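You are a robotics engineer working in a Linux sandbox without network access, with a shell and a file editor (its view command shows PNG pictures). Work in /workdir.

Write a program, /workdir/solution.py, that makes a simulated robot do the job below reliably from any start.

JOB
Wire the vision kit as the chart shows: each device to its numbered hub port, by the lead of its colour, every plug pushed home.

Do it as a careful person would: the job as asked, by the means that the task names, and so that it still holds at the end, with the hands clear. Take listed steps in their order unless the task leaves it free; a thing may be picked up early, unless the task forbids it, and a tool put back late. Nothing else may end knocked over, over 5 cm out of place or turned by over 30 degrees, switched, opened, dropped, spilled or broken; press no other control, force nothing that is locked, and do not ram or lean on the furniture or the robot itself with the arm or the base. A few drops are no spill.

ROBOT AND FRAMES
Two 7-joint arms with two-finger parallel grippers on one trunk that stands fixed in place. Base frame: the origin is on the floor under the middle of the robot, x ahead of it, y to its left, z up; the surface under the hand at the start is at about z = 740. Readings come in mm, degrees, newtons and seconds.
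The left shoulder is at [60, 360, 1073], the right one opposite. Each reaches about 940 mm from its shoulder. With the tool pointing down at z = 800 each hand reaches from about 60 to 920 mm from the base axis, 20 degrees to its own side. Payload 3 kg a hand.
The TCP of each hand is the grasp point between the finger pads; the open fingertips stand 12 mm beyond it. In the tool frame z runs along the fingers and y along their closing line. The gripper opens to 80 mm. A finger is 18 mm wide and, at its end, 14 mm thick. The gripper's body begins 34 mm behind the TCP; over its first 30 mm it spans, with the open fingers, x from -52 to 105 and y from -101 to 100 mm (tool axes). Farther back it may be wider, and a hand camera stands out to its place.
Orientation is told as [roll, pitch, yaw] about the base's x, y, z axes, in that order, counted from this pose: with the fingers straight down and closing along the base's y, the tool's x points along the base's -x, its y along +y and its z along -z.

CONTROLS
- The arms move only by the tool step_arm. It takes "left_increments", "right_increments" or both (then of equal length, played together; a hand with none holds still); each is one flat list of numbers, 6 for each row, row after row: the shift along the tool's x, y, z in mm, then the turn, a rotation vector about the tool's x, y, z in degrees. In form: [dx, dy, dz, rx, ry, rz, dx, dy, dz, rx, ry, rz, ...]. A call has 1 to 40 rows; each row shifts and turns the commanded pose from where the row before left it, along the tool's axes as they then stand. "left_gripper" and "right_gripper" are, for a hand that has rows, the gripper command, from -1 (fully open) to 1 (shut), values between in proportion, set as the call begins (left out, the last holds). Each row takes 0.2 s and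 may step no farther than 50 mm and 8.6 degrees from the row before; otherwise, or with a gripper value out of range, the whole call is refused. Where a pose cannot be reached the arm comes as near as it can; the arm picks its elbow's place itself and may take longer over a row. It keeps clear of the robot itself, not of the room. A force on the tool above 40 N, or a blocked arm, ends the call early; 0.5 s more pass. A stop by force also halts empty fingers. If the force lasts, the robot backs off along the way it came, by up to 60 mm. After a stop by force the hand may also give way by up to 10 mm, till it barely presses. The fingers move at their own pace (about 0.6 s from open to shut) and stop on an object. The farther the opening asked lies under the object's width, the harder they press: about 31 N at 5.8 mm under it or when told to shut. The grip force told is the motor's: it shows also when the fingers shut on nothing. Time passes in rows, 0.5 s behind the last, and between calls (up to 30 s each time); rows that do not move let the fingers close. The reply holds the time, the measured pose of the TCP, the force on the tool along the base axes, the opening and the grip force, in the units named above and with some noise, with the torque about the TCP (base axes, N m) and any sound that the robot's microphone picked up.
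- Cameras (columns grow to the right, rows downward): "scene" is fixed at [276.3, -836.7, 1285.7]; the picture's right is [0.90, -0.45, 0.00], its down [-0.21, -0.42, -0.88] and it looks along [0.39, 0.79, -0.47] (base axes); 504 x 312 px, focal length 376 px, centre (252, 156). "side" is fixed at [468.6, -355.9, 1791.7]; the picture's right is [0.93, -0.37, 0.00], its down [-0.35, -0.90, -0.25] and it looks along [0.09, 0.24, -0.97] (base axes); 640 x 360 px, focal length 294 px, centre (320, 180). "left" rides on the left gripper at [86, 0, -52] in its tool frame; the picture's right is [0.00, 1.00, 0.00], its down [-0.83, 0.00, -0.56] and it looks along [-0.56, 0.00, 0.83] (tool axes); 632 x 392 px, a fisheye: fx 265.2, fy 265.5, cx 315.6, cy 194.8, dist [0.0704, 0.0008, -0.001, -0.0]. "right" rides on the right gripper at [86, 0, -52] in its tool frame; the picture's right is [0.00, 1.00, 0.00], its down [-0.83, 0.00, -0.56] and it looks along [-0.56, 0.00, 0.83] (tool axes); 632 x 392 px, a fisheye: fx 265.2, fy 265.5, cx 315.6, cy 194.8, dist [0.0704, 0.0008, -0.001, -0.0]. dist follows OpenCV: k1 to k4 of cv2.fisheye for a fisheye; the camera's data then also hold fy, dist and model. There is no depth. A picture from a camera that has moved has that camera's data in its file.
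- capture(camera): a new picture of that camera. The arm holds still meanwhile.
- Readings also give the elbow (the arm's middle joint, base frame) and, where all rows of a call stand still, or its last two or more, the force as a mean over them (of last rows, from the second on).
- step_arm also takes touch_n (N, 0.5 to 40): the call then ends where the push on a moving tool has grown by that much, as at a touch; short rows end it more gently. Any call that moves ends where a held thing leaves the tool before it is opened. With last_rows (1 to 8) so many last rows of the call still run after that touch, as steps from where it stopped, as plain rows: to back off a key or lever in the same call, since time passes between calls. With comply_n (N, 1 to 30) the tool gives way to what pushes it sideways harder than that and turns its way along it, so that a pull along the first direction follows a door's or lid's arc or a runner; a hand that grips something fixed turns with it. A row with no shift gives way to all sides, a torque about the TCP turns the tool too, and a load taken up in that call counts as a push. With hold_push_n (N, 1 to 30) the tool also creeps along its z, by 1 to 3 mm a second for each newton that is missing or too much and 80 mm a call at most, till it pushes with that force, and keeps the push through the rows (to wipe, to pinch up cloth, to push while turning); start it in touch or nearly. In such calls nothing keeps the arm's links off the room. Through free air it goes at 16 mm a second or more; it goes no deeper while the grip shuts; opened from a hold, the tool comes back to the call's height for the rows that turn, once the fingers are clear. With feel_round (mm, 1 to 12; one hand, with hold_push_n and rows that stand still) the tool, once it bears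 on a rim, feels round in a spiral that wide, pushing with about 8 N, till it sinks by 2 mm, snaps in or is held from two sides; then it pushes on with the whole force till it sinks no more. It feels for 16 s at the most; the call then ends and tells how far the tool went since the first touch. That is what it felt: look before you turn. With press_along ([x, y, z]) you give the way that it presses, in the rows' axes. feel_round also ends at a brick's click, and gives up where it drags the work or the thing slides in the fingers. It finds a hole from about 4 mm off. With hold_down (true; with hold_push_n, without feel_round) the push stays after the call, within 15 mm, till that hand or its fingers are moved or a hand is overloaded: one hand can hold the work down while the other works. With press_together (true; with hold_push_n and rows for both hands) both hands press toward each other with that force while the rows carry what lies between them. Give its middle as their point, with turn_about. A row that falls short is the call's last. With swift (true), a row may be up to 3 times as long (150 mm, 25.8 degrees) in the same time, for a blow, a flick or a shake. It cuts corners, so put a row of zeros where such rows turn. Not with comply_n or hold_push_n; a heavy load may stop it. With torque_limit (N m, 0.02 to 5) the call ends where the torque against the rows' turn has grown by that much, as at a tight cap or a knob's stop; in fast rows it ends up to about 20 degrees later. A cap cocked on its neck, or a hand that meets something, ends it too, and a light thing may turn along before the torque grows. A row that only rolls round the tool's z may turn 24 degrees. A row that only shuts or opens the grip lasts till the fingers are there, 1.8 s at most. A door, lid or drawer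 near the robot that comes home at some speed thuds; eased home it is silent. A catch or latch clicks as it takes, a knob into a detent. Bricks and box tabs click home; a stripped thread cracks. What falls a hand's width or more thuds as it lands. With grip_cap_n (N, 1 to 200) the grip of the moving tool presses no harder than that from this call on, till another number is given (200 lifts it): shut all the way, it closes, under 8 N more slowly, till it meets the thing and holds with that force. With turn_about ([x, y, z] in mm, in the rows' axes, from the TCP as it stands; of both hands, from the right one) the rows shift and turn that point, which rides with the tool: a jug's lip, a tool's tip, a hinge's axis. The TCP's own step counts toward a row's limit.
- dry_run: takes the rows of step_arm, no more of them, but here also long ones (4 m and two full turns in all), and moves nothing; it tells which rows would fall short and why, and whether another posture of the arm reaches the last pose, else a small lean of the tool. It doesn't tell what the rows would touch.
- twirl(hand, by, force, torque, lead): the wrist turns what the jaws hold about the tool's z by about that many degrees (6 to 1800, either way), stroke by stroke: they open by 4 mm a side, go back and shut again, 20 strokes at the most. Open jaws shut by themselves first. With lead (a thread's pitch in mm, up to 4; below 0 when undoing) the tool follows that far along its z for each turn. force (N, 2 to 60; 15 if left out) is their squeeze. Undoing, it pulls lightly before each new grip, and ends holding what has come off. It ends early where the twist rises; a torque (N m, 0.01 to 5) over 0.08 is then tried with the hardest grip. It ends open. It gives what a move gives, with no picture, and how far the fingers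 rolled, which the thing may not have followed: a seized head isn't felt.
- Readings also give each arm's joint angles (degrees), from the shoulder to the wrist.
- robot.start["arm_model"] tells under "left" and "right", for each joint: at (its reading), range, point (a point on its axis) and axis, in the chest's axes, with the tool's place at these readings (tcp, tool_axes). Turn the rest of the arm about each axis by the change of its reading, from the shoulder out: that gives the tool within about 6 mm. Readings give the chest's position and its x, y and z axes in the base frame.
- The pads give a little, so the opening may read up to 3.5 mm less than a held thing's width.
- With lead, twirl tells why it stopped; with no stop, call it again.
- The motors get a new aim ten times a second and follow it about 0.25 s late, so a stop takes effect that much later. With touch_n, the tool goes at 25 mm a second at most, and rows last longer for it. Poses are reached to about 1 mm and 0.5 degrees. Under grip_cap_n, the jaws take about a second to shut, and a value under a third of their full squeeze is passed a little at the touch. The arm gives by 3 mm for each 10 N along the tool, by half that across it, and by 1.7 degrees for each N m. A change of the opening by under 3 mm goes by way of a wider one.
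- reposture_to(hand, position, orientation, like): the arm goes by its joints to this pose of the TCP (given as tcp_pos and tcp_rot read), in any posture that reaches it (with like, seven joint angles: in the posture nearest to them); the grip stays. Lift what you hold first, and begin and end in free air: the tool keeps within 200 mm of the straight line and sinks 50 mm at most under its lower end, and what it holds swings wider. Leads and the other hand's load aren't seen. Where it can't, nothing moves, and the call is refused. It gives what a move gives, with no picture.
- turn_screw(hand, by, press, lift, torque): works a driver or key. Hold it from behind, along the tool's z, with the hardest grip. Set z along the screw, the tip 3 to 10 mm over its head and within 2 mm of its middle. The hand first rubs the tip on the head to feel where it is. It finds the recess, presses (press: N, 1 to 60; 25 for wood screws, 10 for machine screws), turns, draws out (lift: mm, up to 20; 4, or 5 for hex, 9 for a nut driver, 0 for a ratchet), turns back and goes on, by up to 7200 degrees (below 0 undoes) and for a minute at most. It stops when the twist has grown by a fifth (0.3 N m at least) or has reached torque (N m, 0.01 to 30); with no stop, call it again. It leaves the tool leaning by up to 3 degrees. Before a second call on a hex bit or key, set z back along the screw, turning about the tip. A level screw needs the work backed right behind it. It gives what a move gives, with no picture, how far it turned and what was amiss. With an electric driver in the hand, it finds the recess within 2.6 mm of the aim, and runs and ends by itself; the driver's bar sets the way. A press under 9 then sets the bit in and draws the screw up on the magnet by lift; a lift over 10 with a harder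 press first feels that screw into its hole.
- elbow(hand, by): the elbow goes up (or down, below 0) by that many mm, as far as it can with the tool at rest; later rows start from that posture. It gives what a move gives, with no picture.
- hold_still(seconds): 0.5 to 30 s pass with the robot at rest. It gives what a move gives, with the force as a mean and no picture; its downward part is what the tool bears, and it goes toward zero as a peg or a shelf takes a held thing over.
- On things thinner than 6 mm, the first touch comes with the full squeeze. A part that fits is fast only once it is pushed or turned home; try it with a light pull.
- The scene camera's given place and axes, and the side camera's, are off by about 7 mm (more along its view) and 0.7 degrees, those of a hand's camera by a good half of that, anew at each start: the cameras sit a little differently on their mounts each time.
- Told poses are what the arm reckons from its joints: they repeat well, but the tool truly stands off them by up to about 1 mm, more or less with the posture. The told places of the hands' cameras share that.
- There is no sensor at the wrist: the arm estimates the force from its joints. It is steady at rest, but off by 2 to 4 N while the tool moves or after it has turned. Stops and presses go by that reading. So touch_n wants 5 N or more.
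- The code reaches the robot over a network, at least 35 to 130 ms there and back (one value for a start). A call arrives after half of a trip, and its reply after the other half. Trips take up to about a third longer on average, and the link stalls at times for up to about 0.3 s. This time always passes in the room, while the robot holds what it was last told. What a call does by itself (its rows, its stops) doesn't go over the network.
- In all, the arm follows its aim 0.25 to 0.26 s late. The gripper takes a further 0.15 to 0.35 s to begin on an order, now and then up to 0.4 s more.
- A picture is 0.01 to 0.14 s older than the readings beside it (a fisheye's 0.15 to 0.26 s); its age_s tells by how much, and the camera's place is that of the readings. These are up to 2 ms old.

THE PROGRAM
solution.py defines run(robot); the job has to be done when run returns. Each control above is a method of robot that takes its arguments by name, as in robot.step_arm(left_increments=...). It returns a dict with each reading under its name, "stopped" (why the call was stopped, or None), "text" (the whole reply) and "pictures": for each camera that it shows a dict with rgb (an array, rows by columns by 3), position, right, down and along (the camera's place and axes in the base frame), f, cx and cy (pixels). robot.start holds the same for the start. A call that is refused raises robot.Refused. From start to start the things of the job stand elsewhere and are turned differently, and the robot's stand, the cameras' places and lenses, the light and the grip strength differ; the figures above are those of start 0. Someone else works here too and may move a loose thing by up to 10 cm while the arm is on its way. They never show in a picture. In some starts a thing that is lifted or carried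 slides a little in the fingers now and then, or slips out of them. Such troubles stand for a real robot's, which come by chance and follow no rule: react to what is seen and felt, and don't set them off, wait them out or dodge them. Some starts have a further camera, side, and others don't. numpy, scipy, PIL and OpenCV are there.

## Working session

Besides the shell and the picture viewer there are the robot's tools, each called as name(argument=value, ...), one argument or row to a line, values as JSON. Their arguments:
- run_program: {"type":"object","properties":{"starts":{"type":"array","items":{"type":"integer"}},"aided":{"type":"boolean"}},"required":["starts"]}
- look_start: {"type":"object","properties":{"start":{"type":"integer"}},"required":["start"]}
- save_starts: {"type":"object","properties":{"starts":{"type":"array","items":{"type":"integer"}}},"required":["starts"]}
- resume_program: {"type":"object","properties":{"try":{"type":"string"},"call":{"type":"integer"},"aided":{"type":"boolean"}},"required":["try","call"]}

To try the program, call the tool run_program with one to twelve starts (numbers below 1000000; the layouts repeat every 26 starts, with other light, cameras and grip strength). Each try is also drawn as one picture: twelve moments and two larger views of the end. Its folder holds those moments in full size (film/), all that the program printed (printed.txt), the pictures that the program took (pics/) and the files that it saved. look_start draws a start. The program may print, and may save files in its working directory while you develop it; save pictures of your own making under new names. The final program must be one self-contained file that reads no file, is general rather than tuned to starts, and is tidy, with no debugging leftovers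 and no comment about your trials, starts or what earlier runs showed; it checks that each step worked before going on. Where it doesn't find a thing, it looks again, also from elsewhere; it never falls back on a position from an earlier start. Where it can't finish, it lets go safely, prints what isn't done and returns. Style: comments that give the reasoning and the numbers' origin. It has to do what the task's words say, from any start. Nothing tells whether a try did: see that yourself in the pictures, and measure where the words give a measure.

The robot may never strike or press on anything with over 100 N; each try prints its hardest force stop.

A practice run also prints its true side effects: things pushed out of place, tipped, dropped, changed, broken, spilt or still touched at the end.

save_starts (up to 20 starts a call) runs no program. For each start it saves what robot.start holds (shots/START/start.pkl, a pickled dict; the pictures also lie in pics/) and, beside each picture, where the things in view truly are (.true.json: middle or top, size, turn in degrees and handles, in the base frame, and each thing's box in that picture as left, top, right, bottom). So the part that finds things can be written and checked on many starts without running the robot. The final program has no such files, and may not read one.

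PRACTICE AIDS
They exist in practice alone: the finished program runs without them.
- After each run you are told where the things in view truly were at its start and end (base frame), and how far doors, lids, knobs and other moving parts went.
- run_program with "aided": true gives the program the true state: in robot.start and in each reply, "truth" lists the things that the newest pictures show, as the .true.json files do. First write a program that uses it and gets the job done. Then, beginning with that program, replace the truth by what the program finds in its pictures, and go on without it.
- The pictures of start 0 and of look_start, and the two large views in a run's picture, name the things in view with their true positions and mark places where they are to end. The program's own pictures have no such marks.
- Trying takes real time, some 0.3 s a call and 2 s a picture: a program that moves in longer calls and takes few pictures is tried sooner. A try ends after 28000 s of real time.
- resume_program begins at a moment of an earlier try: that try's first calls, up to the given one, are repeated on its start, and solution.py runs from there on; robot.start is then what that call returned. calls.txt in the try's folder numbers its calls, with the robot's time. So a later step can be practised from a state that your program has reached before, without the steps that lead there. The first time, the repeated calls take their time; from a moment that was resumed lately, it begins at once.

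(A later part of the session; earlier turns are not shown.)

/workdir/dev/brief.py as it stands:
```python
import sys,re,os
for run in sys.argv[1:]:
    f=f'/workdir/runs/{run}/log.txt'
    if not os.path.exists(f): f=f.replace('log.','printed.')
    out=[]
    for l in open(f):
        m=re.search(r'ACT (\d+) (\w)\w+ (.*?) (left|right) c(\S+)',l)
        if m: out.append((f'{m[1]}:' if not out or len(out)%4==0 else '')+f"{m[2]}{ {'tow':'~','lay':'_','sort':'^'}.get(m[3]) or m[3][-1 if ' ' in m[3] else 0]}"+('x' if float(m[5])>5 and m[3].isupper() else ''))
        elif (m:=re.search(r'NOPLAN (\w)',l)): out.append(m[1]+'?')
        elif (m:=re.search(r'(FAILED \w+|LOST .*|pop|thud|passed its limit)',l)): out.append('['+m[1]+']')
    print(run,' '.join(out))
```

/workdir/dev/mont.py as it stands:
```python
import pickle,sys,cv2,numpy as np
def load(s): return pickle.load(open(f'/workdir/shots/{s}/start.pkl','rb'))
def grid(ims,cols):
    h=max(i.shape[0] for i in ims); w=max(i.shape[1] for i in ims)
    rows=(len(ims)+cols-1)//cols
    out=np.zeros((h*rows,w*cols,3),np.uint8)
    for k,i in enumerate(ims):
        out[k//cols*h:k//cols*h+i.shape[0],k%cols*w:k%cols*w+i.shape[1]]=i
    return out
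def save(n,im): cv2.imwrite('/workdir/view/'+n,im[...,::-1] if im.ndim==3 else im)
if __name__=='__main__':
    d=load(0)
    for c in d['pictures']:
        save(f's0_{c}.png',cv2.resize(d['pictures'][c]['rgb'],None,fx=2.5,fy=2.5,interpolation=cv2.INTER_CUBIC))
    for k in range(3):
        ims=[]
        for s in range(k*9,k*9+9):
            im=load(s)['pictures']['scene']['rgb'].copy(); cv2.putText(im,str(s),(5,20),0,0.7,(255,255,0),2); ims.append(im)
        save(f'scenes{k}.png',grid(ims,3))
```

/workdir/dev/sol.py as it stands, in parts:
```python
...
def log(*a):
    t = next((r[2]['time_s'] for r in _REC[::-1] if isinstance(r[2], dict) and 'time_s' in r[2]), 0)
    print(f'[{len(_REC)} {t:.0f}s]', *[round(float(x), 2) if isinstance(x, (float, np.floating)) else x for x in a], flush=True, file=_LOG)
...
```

```bash
cd /workdir/dev; sed -i 's/pop|thud/pop|thud|left the tool/' brief.py; python3 brief.py 015_start{5,11,13,15,19,23}; cat > sorts.py <<'E'
import sys,re
for run in sys.argv[1:]:
    cur=None
    for l in open(f'/workdir/runs/{run}/log.txt'):
        if 'ACT' in l:
            if cur: print(cur)
            m=re.search(r'ACT (\d+) (\w+) (\w+).*? (left|right) c(\S+) (\[.*?\]) yaw (\S+) tilt (\d+) open (\S+) -> (\[.*?\]) (\S+) z (\S+)',l)
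            cur=f'{run[-2:]} {m[1]} {m[2]} {m[3]} {m[4][0]} {m[6]} y{m[7]} t{m[8]} o{m[9]} z{m[12]} |'
        elif (m:=re.search(r'grip (\S+) \S+ \[.*?(\S+)\s*\]',l)): cur+=f' w{m[1]} dz{m[2]}'
        elif (m:=re.search(r'carried (\S+)',l)): cur+=f' c{m[1]}'
        elif (m:=re.search(r'\[(\d+) .*row (\d+).*left the tool',l)): cur+=f' LEFT@{m[1]}/{m[2]}'
    print(cur)
E
python3 sorts.py 015_start{5,11,13,15,19,23} | tr -s ' '
```

```text
015_start5 56:y^ b^ b? y? 128:p^ r^ r^ r? p? g^ [thud] w^ w?
015_start11 55:y^ [FAILED take] y^ b^ b? y? p^ r^ r? p^ r^ r? p? g^
015_start13 58:y^ b^ b^ b? y? p^ r^ [thud] 219:r^ r? p? g^ [FAILED take] g^
015_start15 56:y^ b^ b? y^ b? y? b? p^ 234:b_ b^ b? r^ 345:r^ [FAILED take] r^ p^
015_start19 56:y^ b^ [thud] [thud] y? p^ r^ r? p? g^ w^ g^ g? w_ [thud]
015_start23 55:y^ b^ b^ b? y? p^ [FAILED take] p^ [FAILED take] p^ r^ p? r? g^
t5 56 yellow sort l [-261.9 50.1 13.4] y-40 t0 o18.0 z250.0 | w2.5 dz-0.4 c2.5
t5 83 blue sort r [-165.2 -234.8 13.4] y59 t0 o18.0 z280.0 | w2.9 dz0.1 c2.7
t5 128 purple sort r [-262. -379.7 13.4] y-25 t0 o18.0 z250.0 | w2.9 dz-0. c2.8
t5 154 red sort l [-244.8 195.8 13.4] y61 t0 o18.0 z280.0 | w2.7 dz-0.2 c2.5
t5 209 red sort l [-219.6 119.4 26.4] y-15 t0 o25.5 z250.0 | w2.5 dz-0.1 c2.4
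t5 248 green sort l [-211.1 83.4 15. ] y32 t12 o18.0 z280.0 | w2.8 dz-0.4 c2.7
t5 275 white sort l [-190. -155.2 13.4] y-11 t0 o18.0 z250.0 | w3.1 dz0.4 c3.2
11 55 yellow sort l [-244.2 32.9 13.4] y-57 t0 o31.5 z250.0 |
11 70 yellow sort l [-209.4 -0.4 13.4] y-24 t0 o31.5 z270.0 | w3.0 dz1.7 c2.8
11 97 blue sort r [-187.6 -240.5 13.4] y52 t0 o18.0 z280.0 | w3.2 dz0.3 c3.2
11 137 purple sort r [-248.5 -414.1 13.4] y-11 t0 o18.0 z250.0 | w3.0 dz-0.7 c3.0
11 164 red sort l [-180.8 218.7 13.4] y47 t0 o18.0 z280.0 | w2.5 dz-0.6 c2.5
11 215 purple sort r [-253.8 -367.2 13.4] y-11 t0 o18.0 z270.0 | w3.0 dz-0.4 c3.0
11 247 red sort l [-277.7 448.3 13.4] y-5 t0 o18.0 z310.0 | w2.8 dz-0.4 c2.8
11 292 green sort r [-277.9 -26.5 13.4] y22 t0 o18.0 z280.0 | w3.2 dz0.1 c2.8
13 58 yellow sort l [-220.7 -7.4 13.4] y-21 t0 o18.0 z250.0 | w2.9 dz-0.2 c2.9
13 85 blue sort r [-201.4 -272.6 13.4] y33 t0 o18.0 z280.0 | w2.9 dz-0.3 c2.5
13 128 blue sort r [ -7.9 -465.5 13.4] y90 t0 o25.5 z330.0 | w2.5 dz-0.1 c2.5
13 167 purple sort r [-115. -484.7 13.4] y18 t0 o18.0 z250.0 | w2.9 dz-0.1 c2.9
13 194 red sort l [-145.2 241.2 13.4] y-61 t0 o31.5 z280.0 | w2.9 dz0.1 c2.9
13 219 red sort l [-236.7 325.2 13.4] y-9 t0 o18.0 z280.0 | w2.5 dz-0.3 c2.9
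13 265 green sort r [-242.3 266.4 13.4] y-43 t0 o18.0 z280.0 |
13 281 green sort r [-226.2 285. 13.4] y-41 t0 o18.0 z280.0 | w2.9 dz-0.2 c2.5
15 56 yellow sort l [-157. -25.8 13.4] y54 t0 o18.0 z300.0 | w2.7 dz-0.8 c2.7
15 83 blue sort r [-196.2 -203.3 13.4] y41 t0 o18.0 z280.0 | w3.1 dz0.3 c3.1
15 157 yellow sort l [-275.1 475.3 13.4] y-7 t0 o18.0 z260.0 | w2.7 dz-0.8 c2.3
15 203 purple sort r [-157.4 -440.4 13.4] y-49 t0 o25.5 z250.0 | w3.1 dz0. c3.1
15 234 blue lay r [-142. -463.4 15. ] y43 t12 o26.0 z50.0 | w12.5 dz-0.7 c12.5
15 251 blue sort r [ -86.6 -491.7 28.5] y-40 t0 o31.5 z270.0 | w2.7 dz0.2 c2.7
15 283 red sort l [-172.1 275.3 13.4] y22 t0 o18.0 z280.0 | w3.1 dz0.1 c2.7
15 345 red sort l [-208.6 572.7 13.4] y-83 t0 o31.5 z280.0 |
15 357 red sort l [-235.5 586.6 15. ] y-1 t12 o18.0 z250.0 | w2.7 dz-0.5 c2.7
15 384 purple sort r [-263.8 -374.4 13.4] y-10 t0 o18.0 z280.0 | w3.1 dz0.4 c3.1
19 56 yellow sort l [-216. -47.6 13.4] y-73 t0 o18.0 z250.0 | w3.1 dz-0.8 c3.1
19 82 blue sort r [-185.5 -277.9 13.4] y30 t0 o18.0 z280.0 | w3.4 dz0.6 c3.1
19 281 purple sort r [-170.4 -457.8 13.4] y11 t0 o18.0 z250.0 | w3.1 dz-0.7 c3.1
19 385 red sort l [-278. 228. 13.4] y36 t0 o18.0 z280.0 | w3.4 dz0.4 c3.4
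19 668 green sort l [-176.9 67.6 13.4] y41 t0 o18.0 z280.0 | w3.4 dz0.2 c3.4
19 773 white sort l [-253.2 -102.5 13.4] y42 t0 o18.0 z270.0 | w3.4 dz-0.4 c3.4
19 886 green sort r [-250.4 -251.5 13.4] y21 t0 o18.0 z280.0 | w3.1 dz0.2 c3.1
19 1083 white lay l [-162.1 235.3 15. ] y17 t12 o26.0 z25.0 | w12.2 dz-0.4 c12.2
23 55 yellow sort l [-239.7 45.8 13.4] y-25 t0 o18.0 z250.0 | w2.8 dz-0.5 c2.8
23 83 blue sort r [-175.2 -318.4 13.4] y42 t0 o18.0 z280.0 | w2.8 dz-0. c2.5
23 115 blue sort r [ -39.7 -582. 27.8] y100 t0 o18.0 z280.0 | w2.2 dz-0.3 c2.2
23 160 purple sort r [-190.2 -423.6 13.4] y-33 t0 o31.5 z250.0 |
23 174 purple sort r [-189.8 -410.6 13.4] y-56 t0 o31.5 z260.0 |
23 188 purple sort r [-184.2 -401.1 13.4] y-72 t0 o31.5 z270.0 | w2.8 dz-0.1 c2.8
23 214 red sort l [-268.6 267.8 13.4] y19 t0 o18.0 z280.0 | w3.1 dz0.1 c3.1
23 260 green sort r [-130.3 68.8 13.4] y58 t0 o18.0 z280.0 | w2.8 dz-0.3 c2.5
```

```bash
cd /workdir/runs; ls 015_start{5,19,13}/hoist* | tr '\n' ' '; sed -n '/ACT 82/,/order/p' 015_start19/log.txt | cut -c1-200;  sed -n '/ACT 292/,$p' 015_start11/log.txt | cut -c1-200; python3 -c "
import cv2,numpy as np,glob
g=lambda s:sorted(glob.glob(f'015_start{s}/hoist*'))
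a=[cv2.imread(f)[30:312] for f in (g(19)[1],g(5)[5],g(13)[1],g(13)[4],g(5)[2])]
cv2.imwrite('/workdir/view/a.png',np.vstack(a))
"
```

```text
015_start13/hoist_0072.jpg 015_start13/hoist_0098.jpg 015_start13/hoist_0141.jpg 015_start13/hoist_0181.jpg 015_start13/hoist_0207.jpg 015_start13/hoist_0233.jpg 015_start13/hoist_0296.jpg 015_start19/hoist_0069.jpg 015_start19/hoist_0096.jpg 015_start19/hoist_0294.jpg 015_start19/hoist_0398.jpg 015_start19/hoist_0681.jpg 015_start19/hoist_0787.jpg 015_start19/hoist_0899.jpg 015_start5/hoist_0070.jpg 015_start5/hoist_0096.jpg 015_start5/hoist_0141.jpg 015_start5/hoist_0167.jpg 015_start5/hoist_0222.jpg 015_start5/hoist_0262.jpg 015_start5/hoist_0289.jpg [82 129s] ACT 82 blue sort right c0.1 [-185.5 -277.9   13.4] yaw 30 tilt 0 open 18.0 -> [-254.  -540.    13.4] 0 z 280.0
[84 135s]     hover 1.5 0.0 0.0
[86 138s]     down [-0.1  0.3  0.6] [ 0.8 -0.6 -1.7]
[88 141s]     grip 3.4 20.9 [-0.2  0.3  0.6] [-0.4  0.6 -0.4]
[97 153s]     carried 3.1
[102 160s] order ['blue', 'yellow', 'purple', 'red', 'green', 'white']
[292 405s] ACT 292 green sort right c0.3 [-277.9  -26.5   13.4] yaw 22 tilt 0 open 18.0 -> [-254.  -230.    13.4] -15 z 280.0
[295 413s]     hover 1.57 0.0 0.0
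[297 416s]     down [-0.5  0.3  0.3] [1.2 1.5 0.5]
[299 419s]     grip 3.2 32.8 [ 0.1 -0.3  0.1] [ 1.2  0.4 -0.3]
[308 432s]     carried 2.8
[314 439s] real 683.95 cpu 52.62
```

View /workdir/view/a.png

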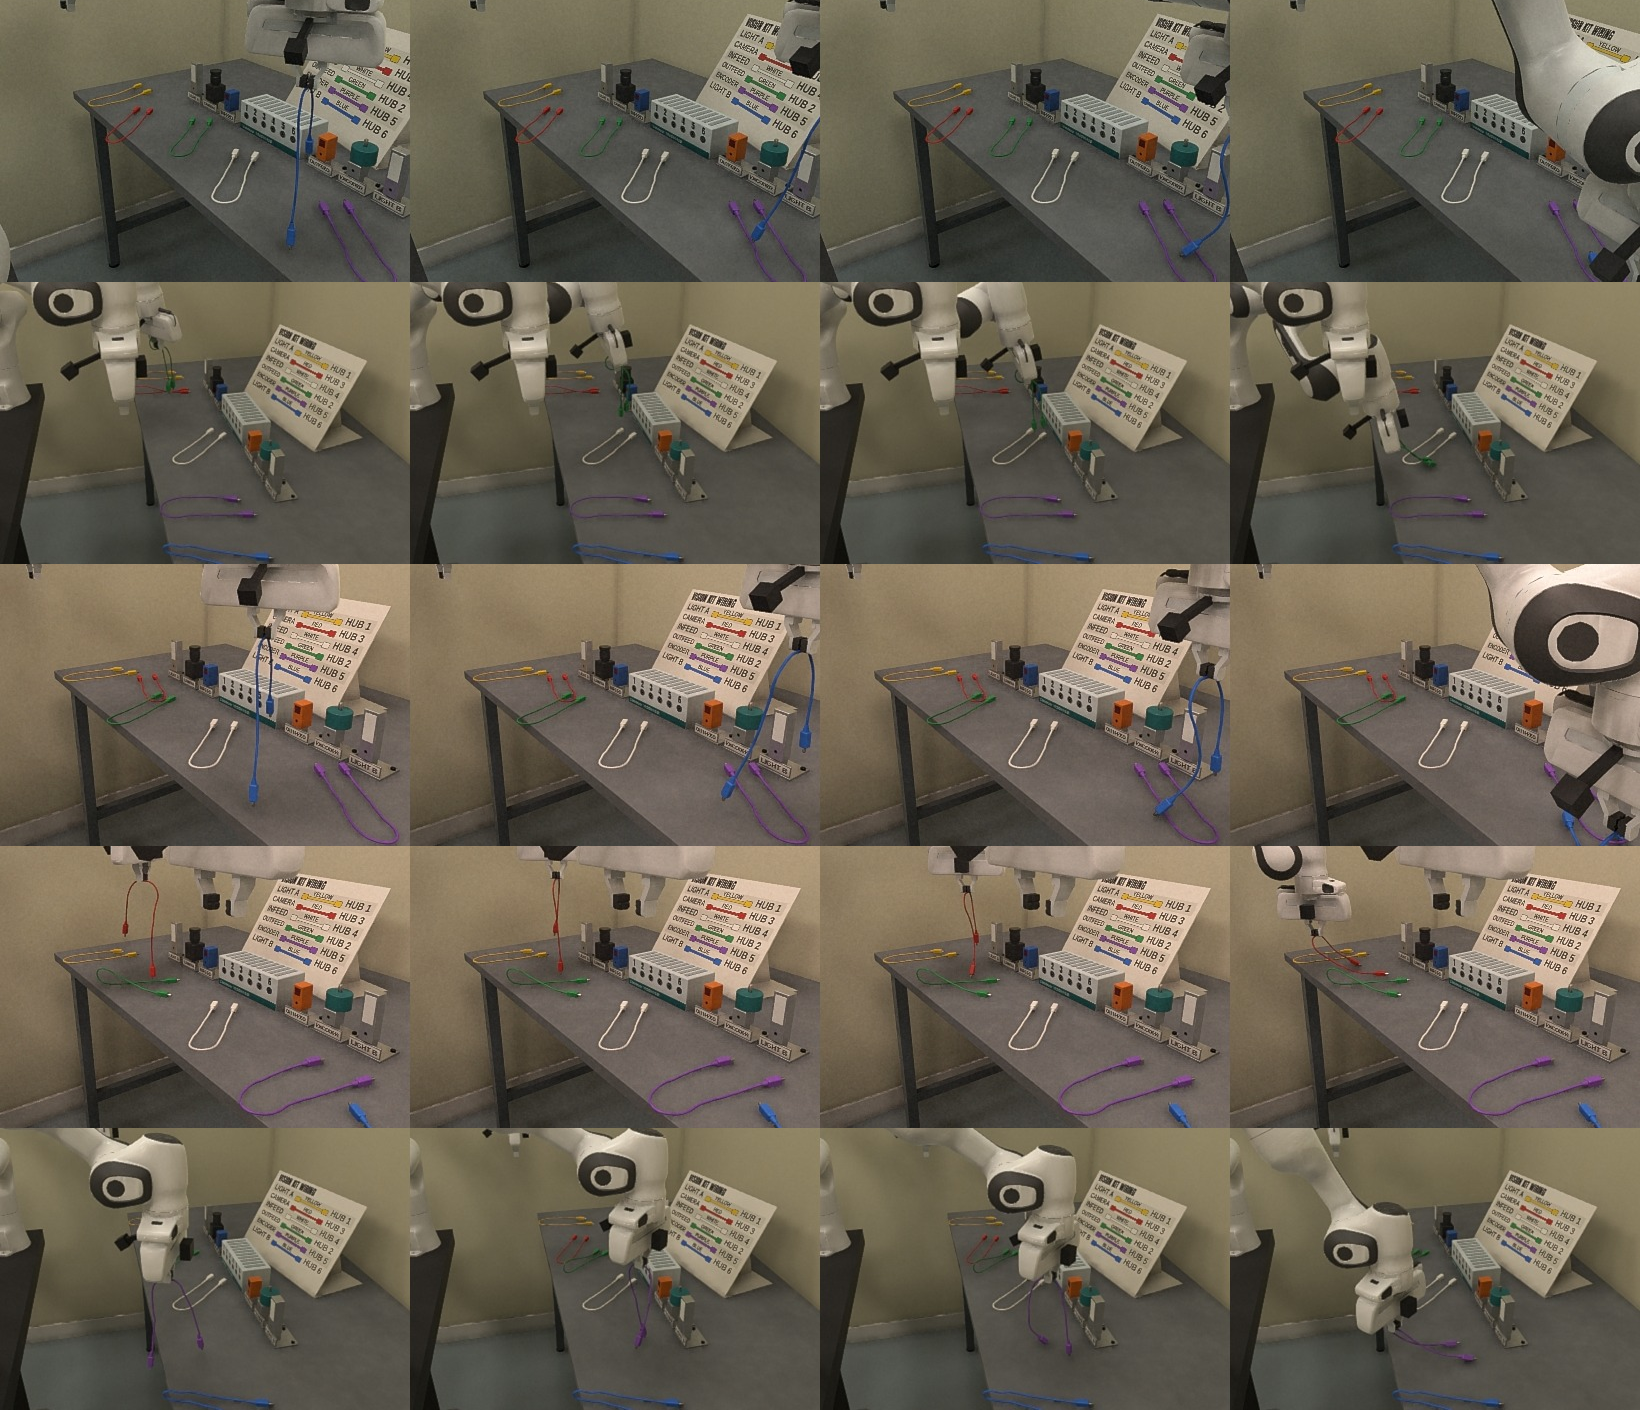

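```bash
cd /workdir/runs; grep -B3 thud 015_start5/log.txt 015_start19/log.txt -h | cut -c1-150; ls 015_start11/film; tail -9 015_start11/calls.txt | cut -c1-200; cat > ../dev/pic.py <<'E'
import sys,pickle,glob,cv2,numpy as np
from mont import grid
def pics(run):
    st,rec=pickle.load(open(f'/workdir/runs/{run}/rec.pkl','rb'))
    fs=sorted(glob.glob(f'/workdir/runs/{run}/pics/*.png'),key=lambda f:int(f.split('/')[-1].split('_')[0]))
    idx=[i+1 for i,r in enumerate(rec) if r[0]=='capture']
    return dict(zip(idx,fs[len(fs)-len(idx):]))
if __name__=='__main__':
    ims=[]
    for a in sys.argv[1:]:
        run,lo,hi=a.split(':')
        for i,f in pics(run).items():
            if int(lo)<=i<=int(hi):
                im=cv2.resize(cv2.imread(f),(632,392)); im=cv2.convertScaleAbs(im,alpha=1.4); cv2.putText(im,f'{run} {i}',(5,20),0,.6,(255,255,255)); ims.append(cv2.resize(im,None,fx=.8,fy=.8,interpolation=cv2.INTER_AREA))
    cv2.imwrite('/workdir/view/a.png',grid(ims,min(3,len(ims))))
E
cd ../dev; python3 pic.py 015_start19:98:108 015_start5:263:274 015_start19:788:800
```

```text
[254 354s]     grip 2.8 39.3 [-0.3  0.1 -0.4] [-1.2 -1.5  1.3]
[263 367s]     carried 2.7
[268 375s] order ['white', 'green', 'purple', 'red', 'blue', 'yellow']
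[269 379s]    ! step_arm thud, thud 
--
[138 209s]     blue [(-1.11, -29, 107, 29, -128, 56), (-0.42, -10, 132, 16, -140, 3), (-1.0, -34, -291, 69, -13, 47), (-0.14, 48, -280, 16, -14, 47), 
[144 219s]     blue [(-1.0, -17, 192, 46, -114, -52), (0.0, 17, 235, 5, -33, -56), (-0.76, -127, 42, 132, 72, 43), (-1.0, -69, 119, 77, -105, -44), (-
[150 229s]     blue [(-0.02, -137, 165, 106, 96, -40), (-0.07, 3, 349, 19, 133, 19), (-0.07, 16, 146, 7, 140, -2), (-0.23, 14, 362, 9, 34, -41), (-0.7
[151 237s]    ! step_arm thud 
[152 240s]    ! step_arm thud, thud 
--
[1087 1277s]     down [0.2 0.4 0.7] [-0.6  0.7  1.3]
[1089 1280s]     grip 12.2 20.8 [-0.   0.4 -0.4] [0.3 0.7 0.1]
[1090 1283s]     carried 12.2
[1092 1286s]    ! step_arm thud, thud 
00_0s.png
01_52s.png
02_95s.png
03_128s.png
04_166s.png
05_217s.png
06_255s.png
07_324s.png
08_346s.png
09_368s.png
10_423s.png
11_439s.png
306 429.6 s step_arm
307 429.8 s capture
308 431.6 s step_arm
309 432.7 s step_arm
310 434.1 s step_arm
311 435.1 s step_arm
312 436.4 s step_arm
313 437.6 s step_arm
314 439.2 s step_arm
```

View /workdir/view/a.png

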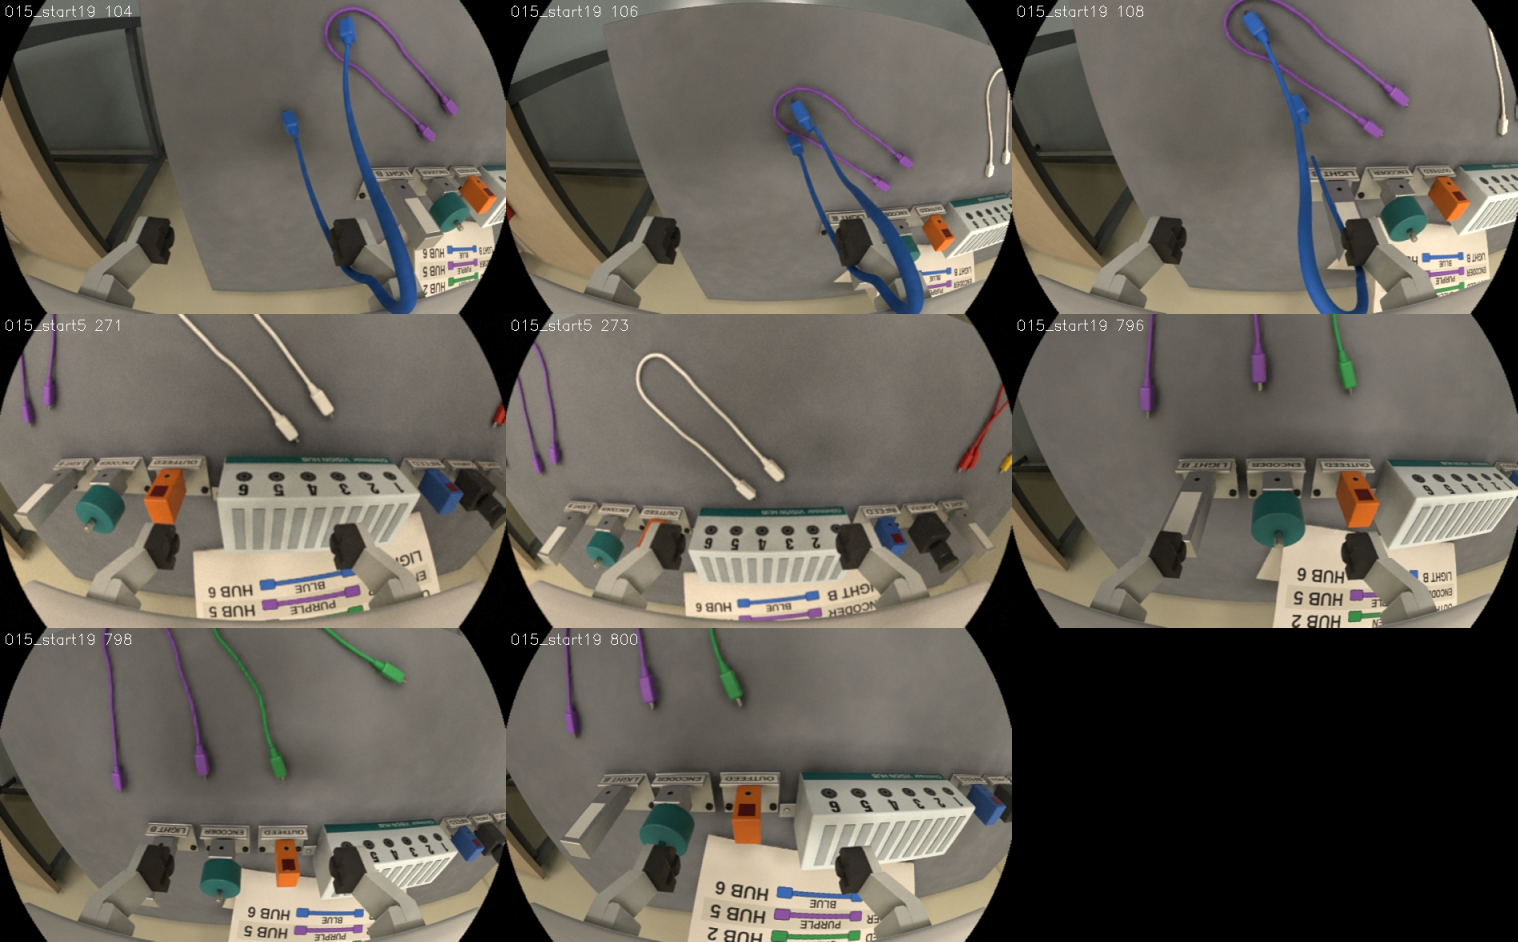

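```bash
cd /workdir/dev; cat replay.py; python3 - <<'E'
import cv2,numpy as np
from mont import grid
fs=['015_start23/act_0160','015_start11/act_0055','015_start13/act_0265','015_start15/act_0056','015_start19/act_0773','015_start19/act_1083']
cv2.imwrite('/workdir/view/acts.png',grid([cv2.resize(cv2.imread(f'/workdir/runs/{f}.jpg'),None,fx=.85,fy=.85) for f in fs],3))
E
```

```text
import pickle,glob,cv2,numpy as np,sys
class Refused(Exception): pass
class End(BaseException): pass
def load_rec(run):
    run=run if run.startswith('/') else '/workdir/runs/'+run
    start,rec=pickle.load(open(run+'/rec.pkl','rb'))
    files={c:sorted(glob.glob(f'{run}/pics/*_{c}.png'),key=lambda f:int(f.split('/')[-1].split('_')[0])) for c in('left','right','scene','side')}
    need={c:sum(isinstance(q,dict) and c in q['pictures'] for _,_,q in rec) for c in files}
    files={c:f[len(f)-need[c]:] for c,f in files.items()}
    for n,kw,q in rec:
        if isinstance(q,dict):
            for c,p in q['pictures'].items(): p['file']=files[c].pop(0)
    return start,rec
def with_rgb(q):
    return {**q,'pictures':{c:{**p,'rgb':cv2.imread(p['file'])[...,::-1].copy()} for c,p in q['pictures'].items()}}
class Replay:
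    replay=True; Refused=Refused
    def __init__(s,run,stop=None): s.start,s.rec=load_rec(run); s.k=0; s.stop=stop or len(s.rec)
    def __getattr__(s,n):
        def f(**kw):
            if s.k>=s.stop: raise End()
            m,kw0,q=s.rec[s.k]; s.k+=1
            if m!=n: print('DIVERGED at',s.k,m,n); raise End()
            if isinstance(q,str): raise Refused(q)
            return with_rgb(q)
        return f
def all_views(run,S,kit=None):
    """Every hand picture of a run as a View, keyed by call number."""
    r=Replay(run); kit=kit or S.Pose([790,0,740])
    hands={n:S.Hand(r,n,kit) for n in('left','right')}; views={}
    for k,(n,kw,q) in enumerate(r.rec):
        if isinstance(q,str): continue
        if n=='capture' and kw['camera'] in hands:
            c=kw['camera']; views[k+1]=S.View(hands[c],with_rgb(q)['pictures'][c]); views[k+1].truth=q.get('truth')
        elif n!='capture' and 'left_tcp_pos' in q:
            for h in hands.values(): h.reply=q
    return r,hands,views
```

View /workdir/view/acts.png

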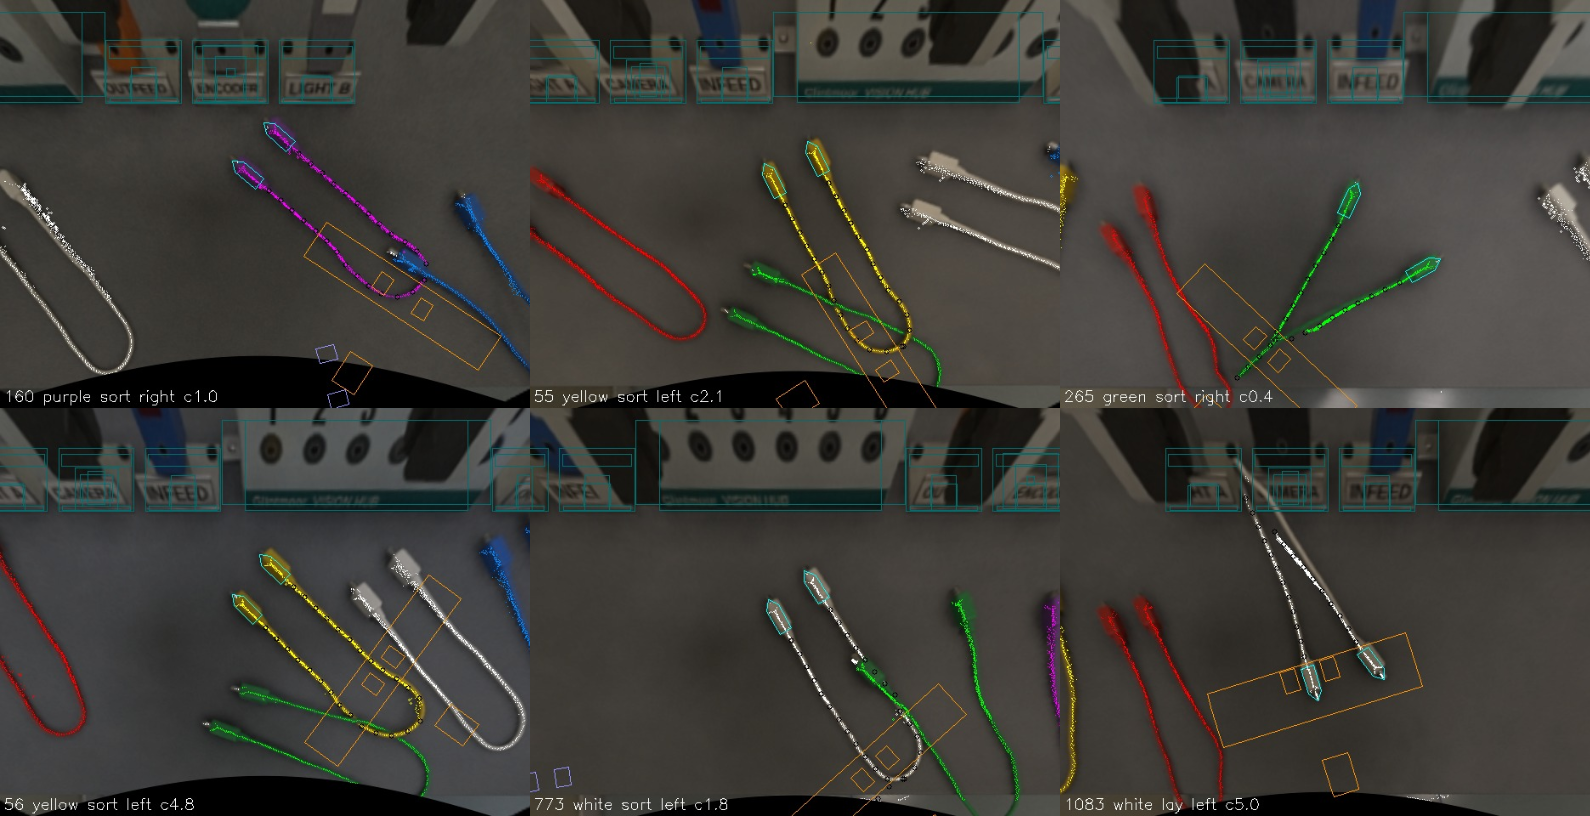

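```bash
cd /workdir/dev; grep -n -A16 "def behind_row\|def draw_out" src_012/70_plan.py | cut -c1-140; grep -n "behind_row" src_012/*.py; grep -E "ACT.* red" ../runs/012_start3/log.txt ../runs/012_start3/printed.txt | cut -c1-170
```

```text
218:    def behind_row(self):
219-        """Whether over 40 mm of the lead run behind the devices, where it would snag."""
220-        x, y, _ = self.leads[self.colour].points.T
221-        behind = (x > 25) & (np.abs(y) > 135) & (np.abs(y) < ROW_END - 40)
222-        return len(np.unique(y[behind] // 5)) > 8
223-
224:    def draw_out(self):
225-        """Pull the lead out past the row's end by its rear plug, lifted over the stands' feet."""
226-        for plug in sorted(self.leads[self.colour].plugs, key=lambda plug: -plug.pose.at[0]):
227-            x, y, _ = plug.pose.at
228-            if x < -100:
229-                continue
230-            for grasp in self.plug_grasps(plug, self.clutter(plug), [12, 25, 0], [0, 180], 4.0):
231-                lifted = grasp.pose.at_height(CARRY_Z)
232-                out = lifted.shifted((np.sign(y) * SIDE_LIMIT - y) * Y)
233-                front = out.shifted((-150 - x) * X)
234-                route = [lifted, out, front, front.at_height(grasp.pose.at[2])]
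235-                if self.fits(grasp.hand, along(route), RELEASE_OPENING):
236-                    return Plan(grasp.cost, plug, grasp, route, None)
237-        return None
238-
239-    def spot_costs(self, task, places, yaws, clutter):
240-        """How bad it would be to have the plug lie at each of these places and headings."""
src_012/70_plan.py:108:        if self.behind_row() and (plan := self.draw_out()):
src_012/70_plan.py:218:    def behind_row(self):
../runs/012_start3/printed.txt:[281 428s] ACT 281 red lay left c2.6 [ 24.3 407.9  15. ] yaw -63 tilt 12 open 41.12 -> [-150.1  569.5   15. ] -63 z 80.0
../runs/012_start3/printed.txt:[298 456s] ACT 298 red tow left c8.1 [-124.1  540.8   13.4] yaw -33 tilt 0 open 18.0 -> [-124.1  430.8   13.4] -67 z 25.0
../runs/012_start3/printed.txt:[315 480s] ACT 315 red lay left c6.9 [-160.   491.1   15. ] yaw -62 tilt 12 open 31.04 -> [-113.1  551.4   15. ] -77 z 25.0
../runs/012_start3/printed.txt:[332 505s] ACT 332 red tow left c7.5 [-107.9  527.    13.4] yaw -59 tilt 0 open 18.0 -> [-132.3  419.7   13.4] -81 z 25.0
../runs/012_start3/printed.txt:[349 531s] ACT 349 red lay left c8.2 [-167.   485.4   16.1] yaw -57 tilt 25 open 31.04 -> [-97.8 560.7  16.1] -81 z 25.0
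../runs/012_start3/printed.txt:[366 556s] ACT 366 red tow left c7.3 [-93.3 527.4  13.4] yaw -66 tilt 0 open 18.0 -> [-129.6  423.6   13.4] -88 z 25.0
../runs/012_start3/printed.txt:[383 582s] ACT 383 red tow left c8.1 [-132.4  447.3   13.4] yaw -48 tilt 0 open 18.0 -> [-142.2  337.7   13.4] -69 z 25.0
../runs/012_start3/printed.txt:[400 607s] ACT 400 red lay left c6.4 [-193.9  401.8   27.2] yaw -53 tilt 12 open 31.04 -> [-112.6  462.2   15. ] -92 z 25.0
../runs/012_start3/printed.txt:[421 634s] ACT 421 red lay left c7.5 [-191.7  403.4   15. ] yaw -53 tilt 12 open 31.04 -> [-112.6  493.8   15. ] -69 z 25.0
../runs/012_start3/printed.txt:[438 658s] ACT 438 red tow left c7.6 [-118.3  454.3   13.4] yaw -77 tilt 0 open 18.0 -> [-153.6  350.1   13.4] -88 z 25.0
../runs/012_start3/printed.txt:[455 684s] ACT 455 red lay left c7.5 [-163.9  405.9   15. ] yaw -82 tilt 12 open 31.04 -> [-114.5  495.9   15. ] -69 z 25.0
../runs/012_start3/printed.txt:[472 709s] ACT 472 red tow left c7.5 [-118.   427.9   13.4] yaw -66 tilt 0 open 18.0 -> [-149.   322.4   13.4] -74 z 25.0
../runs/012_start3/printed.txt:[489 734s] ACT 489 red lay left c7.1 [-145.9  399.5   15.4] yaw 68 tilt 12 open 26.0 -> [-116.5  504.5   15. ] 101 z 50.0
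../runs/012_start3/printed.txt:[506 762s] ACT 506 red tow left c7.6 [-129.7  408.1   13.4] yaw -63 tilt 0 open 18.0 -> [-140.2  298.6   13.4] -63 z 25.0
../runs/012_start3/printed.txt:[523 787s] ACT 523 red lay left c7.6 [-137.1  405.1   15.2] yaw 36 tilt 12 open 36.08 -> [-118.2  509.6   15. ] 95 z 25.0
../runs/012_start3/printed.txt:[540 813s] ACT 540 red tow left c7.8 [-147.7  412.3   13.4] yaw -82 tilt 0 open 18.0 -> [-155.   302.6   13.4] -75 z 25.0
../runs/012_start3/printed.txt:[557 840s] ACT 557 red lay left c8.0 [-138.1  407.3   15.6] yaw 54 tilt 12 open 26.0 -> [-117.4  512.3   15. ] 90 z 25.0
../runs/012_start3/printed.txt:[574 871s] ACT 574 red tow left c7.9 [-157.3  418.1   13.4] yaw -88 tilt 0 open 18.0 -> [-143.3  309.    13.4] -73 z 50.0
../runs/012_start3/printed.txt:[591 899s] ACT 591 red lay left c7.6 [-131.   415.9   13.4] yaw 33 tilt 0 open 36.08 -> [-118.3  520.5   13.4] 91 z 25.0
../runs/012_start3/printed.txt:[608 930s] ACT 608 red lay left c7.8 [-118.8  528.1   15. ] yaw 44 tilt 12 open 26.0 -> [-57.9 453.1  15. ] 40 z 25.0
../runs/012_start3/printed.txt:[625 955s] ACT 625 red lay left c6.3 [-59.5 454.3  13.4] yaw 33 tilt 0 open 31.04 -> [-103.3  543.6   13.4] 81 z 25.0
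../runs/012_start3/printed.txt:[642 981s] ACT 642 red tow left c7.7 [-131.7  507.7   13.4] yaw 61 tilt 0 open 18.0 -> [-121.4  398.2   13.4] 91 z 25.0
../runs/012_start3/printed.txt:[659 1007s] ACT 659 red lay left c6.3 [-111.1  444.5   15.6] yaw 45 tilt 12 open 26.0 -> [-117.8  549.5   15. ] 87 z 25.0
../runs/012_start3/printed.txt:[676 1033s] ACT 676 red lay left c7.5 [-114.4  550.5   15.3] yaw 45 tilt 12 open 26.0 -> [-72.8 460.5  15. ] 39 z 25.0
../runs/012_start3/printed.txt:[693 1057s] ACT 693 red lay left c6.2 [-73.7 460.7  15.1] yaw 29 tilt 12 open 26.0 -> [-118.5  550.7   15. ] 85 z 25.0
../runs/012_start3/printed.txt:[710 1082s] ACT 710 red tow left c7.8 [-139.8  513.9   13.4] yaw 66 tilt 0 open 18.0 -> [-121.3  405.4   13.4] 97 z 25.0
../runs/012_start3/printed.txt:[727 1109s] ACT 727 red lay left c7.9 [-111.5  451.3   16.2] yaw 35 tilt 12 open 31.04 -> [-118.3  556.9   15. ] 87 z 25.0
../runs/012_start3/printed.txt:[744 1138s] ACT 744 red lay left c7.4 [-106.1  560.8   15. ] yaw 36 tilt 12 open 26.0 -> [-58.2 470.8  15. ] 32 z 25.0
../runs/012_start3/printed.txt:[761 1162s] ACT 761 red lay left c6.1 [-59.3 471.1  15.4] yaw 24 tilt 12 open 26.0 -> [-103.7  561.1   15. ] 81 z 25.0
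../runs/012_start3/printed.txt:[778 1192s] ACT 778 red tow left c7.7 [-150.   466.7   13.4] yaw 83 tilt 0 open 18.0 -> [-178.1  360.4   13.4] 91 z 25.0
../runs/012_start3/printed.txt:[795 1218s] ACT 795 red lay left c6.1 [-139.1  459.3   15.7] yaw 43 tilt 12 open 26.0 -> [-102.9  564.3   15. ] 78 z 25.0
../runs/012_start3/printed.txt:[812 1249s] ACT 812 red tow left c7.1 [-97.7 373.6  13.4] yaw -10 tilt 0 open 18.0 -> [-206.6  358.5   13.4] -10 z 25.0
../runs/012_start3/printed.txt:[829 1272s] ACT 829 red HUB 3 left c1.5 [-56.  373.9  16.1] yaw -31 tilt 25 open 36.08 -> [-38.5  17.   54.6] 0 z 80.0
../runs/012_start3/printed.txt:[856 1312s] ACT 856 red CAMERA left c0.2 [-164.6  295.8   16.2] yaw 53 tilt 28 open 26.0 -> [-40.5 255.   54.7] 0 z 80.0grep: ../runs/012_start3/log.txt: No such file or directory
```

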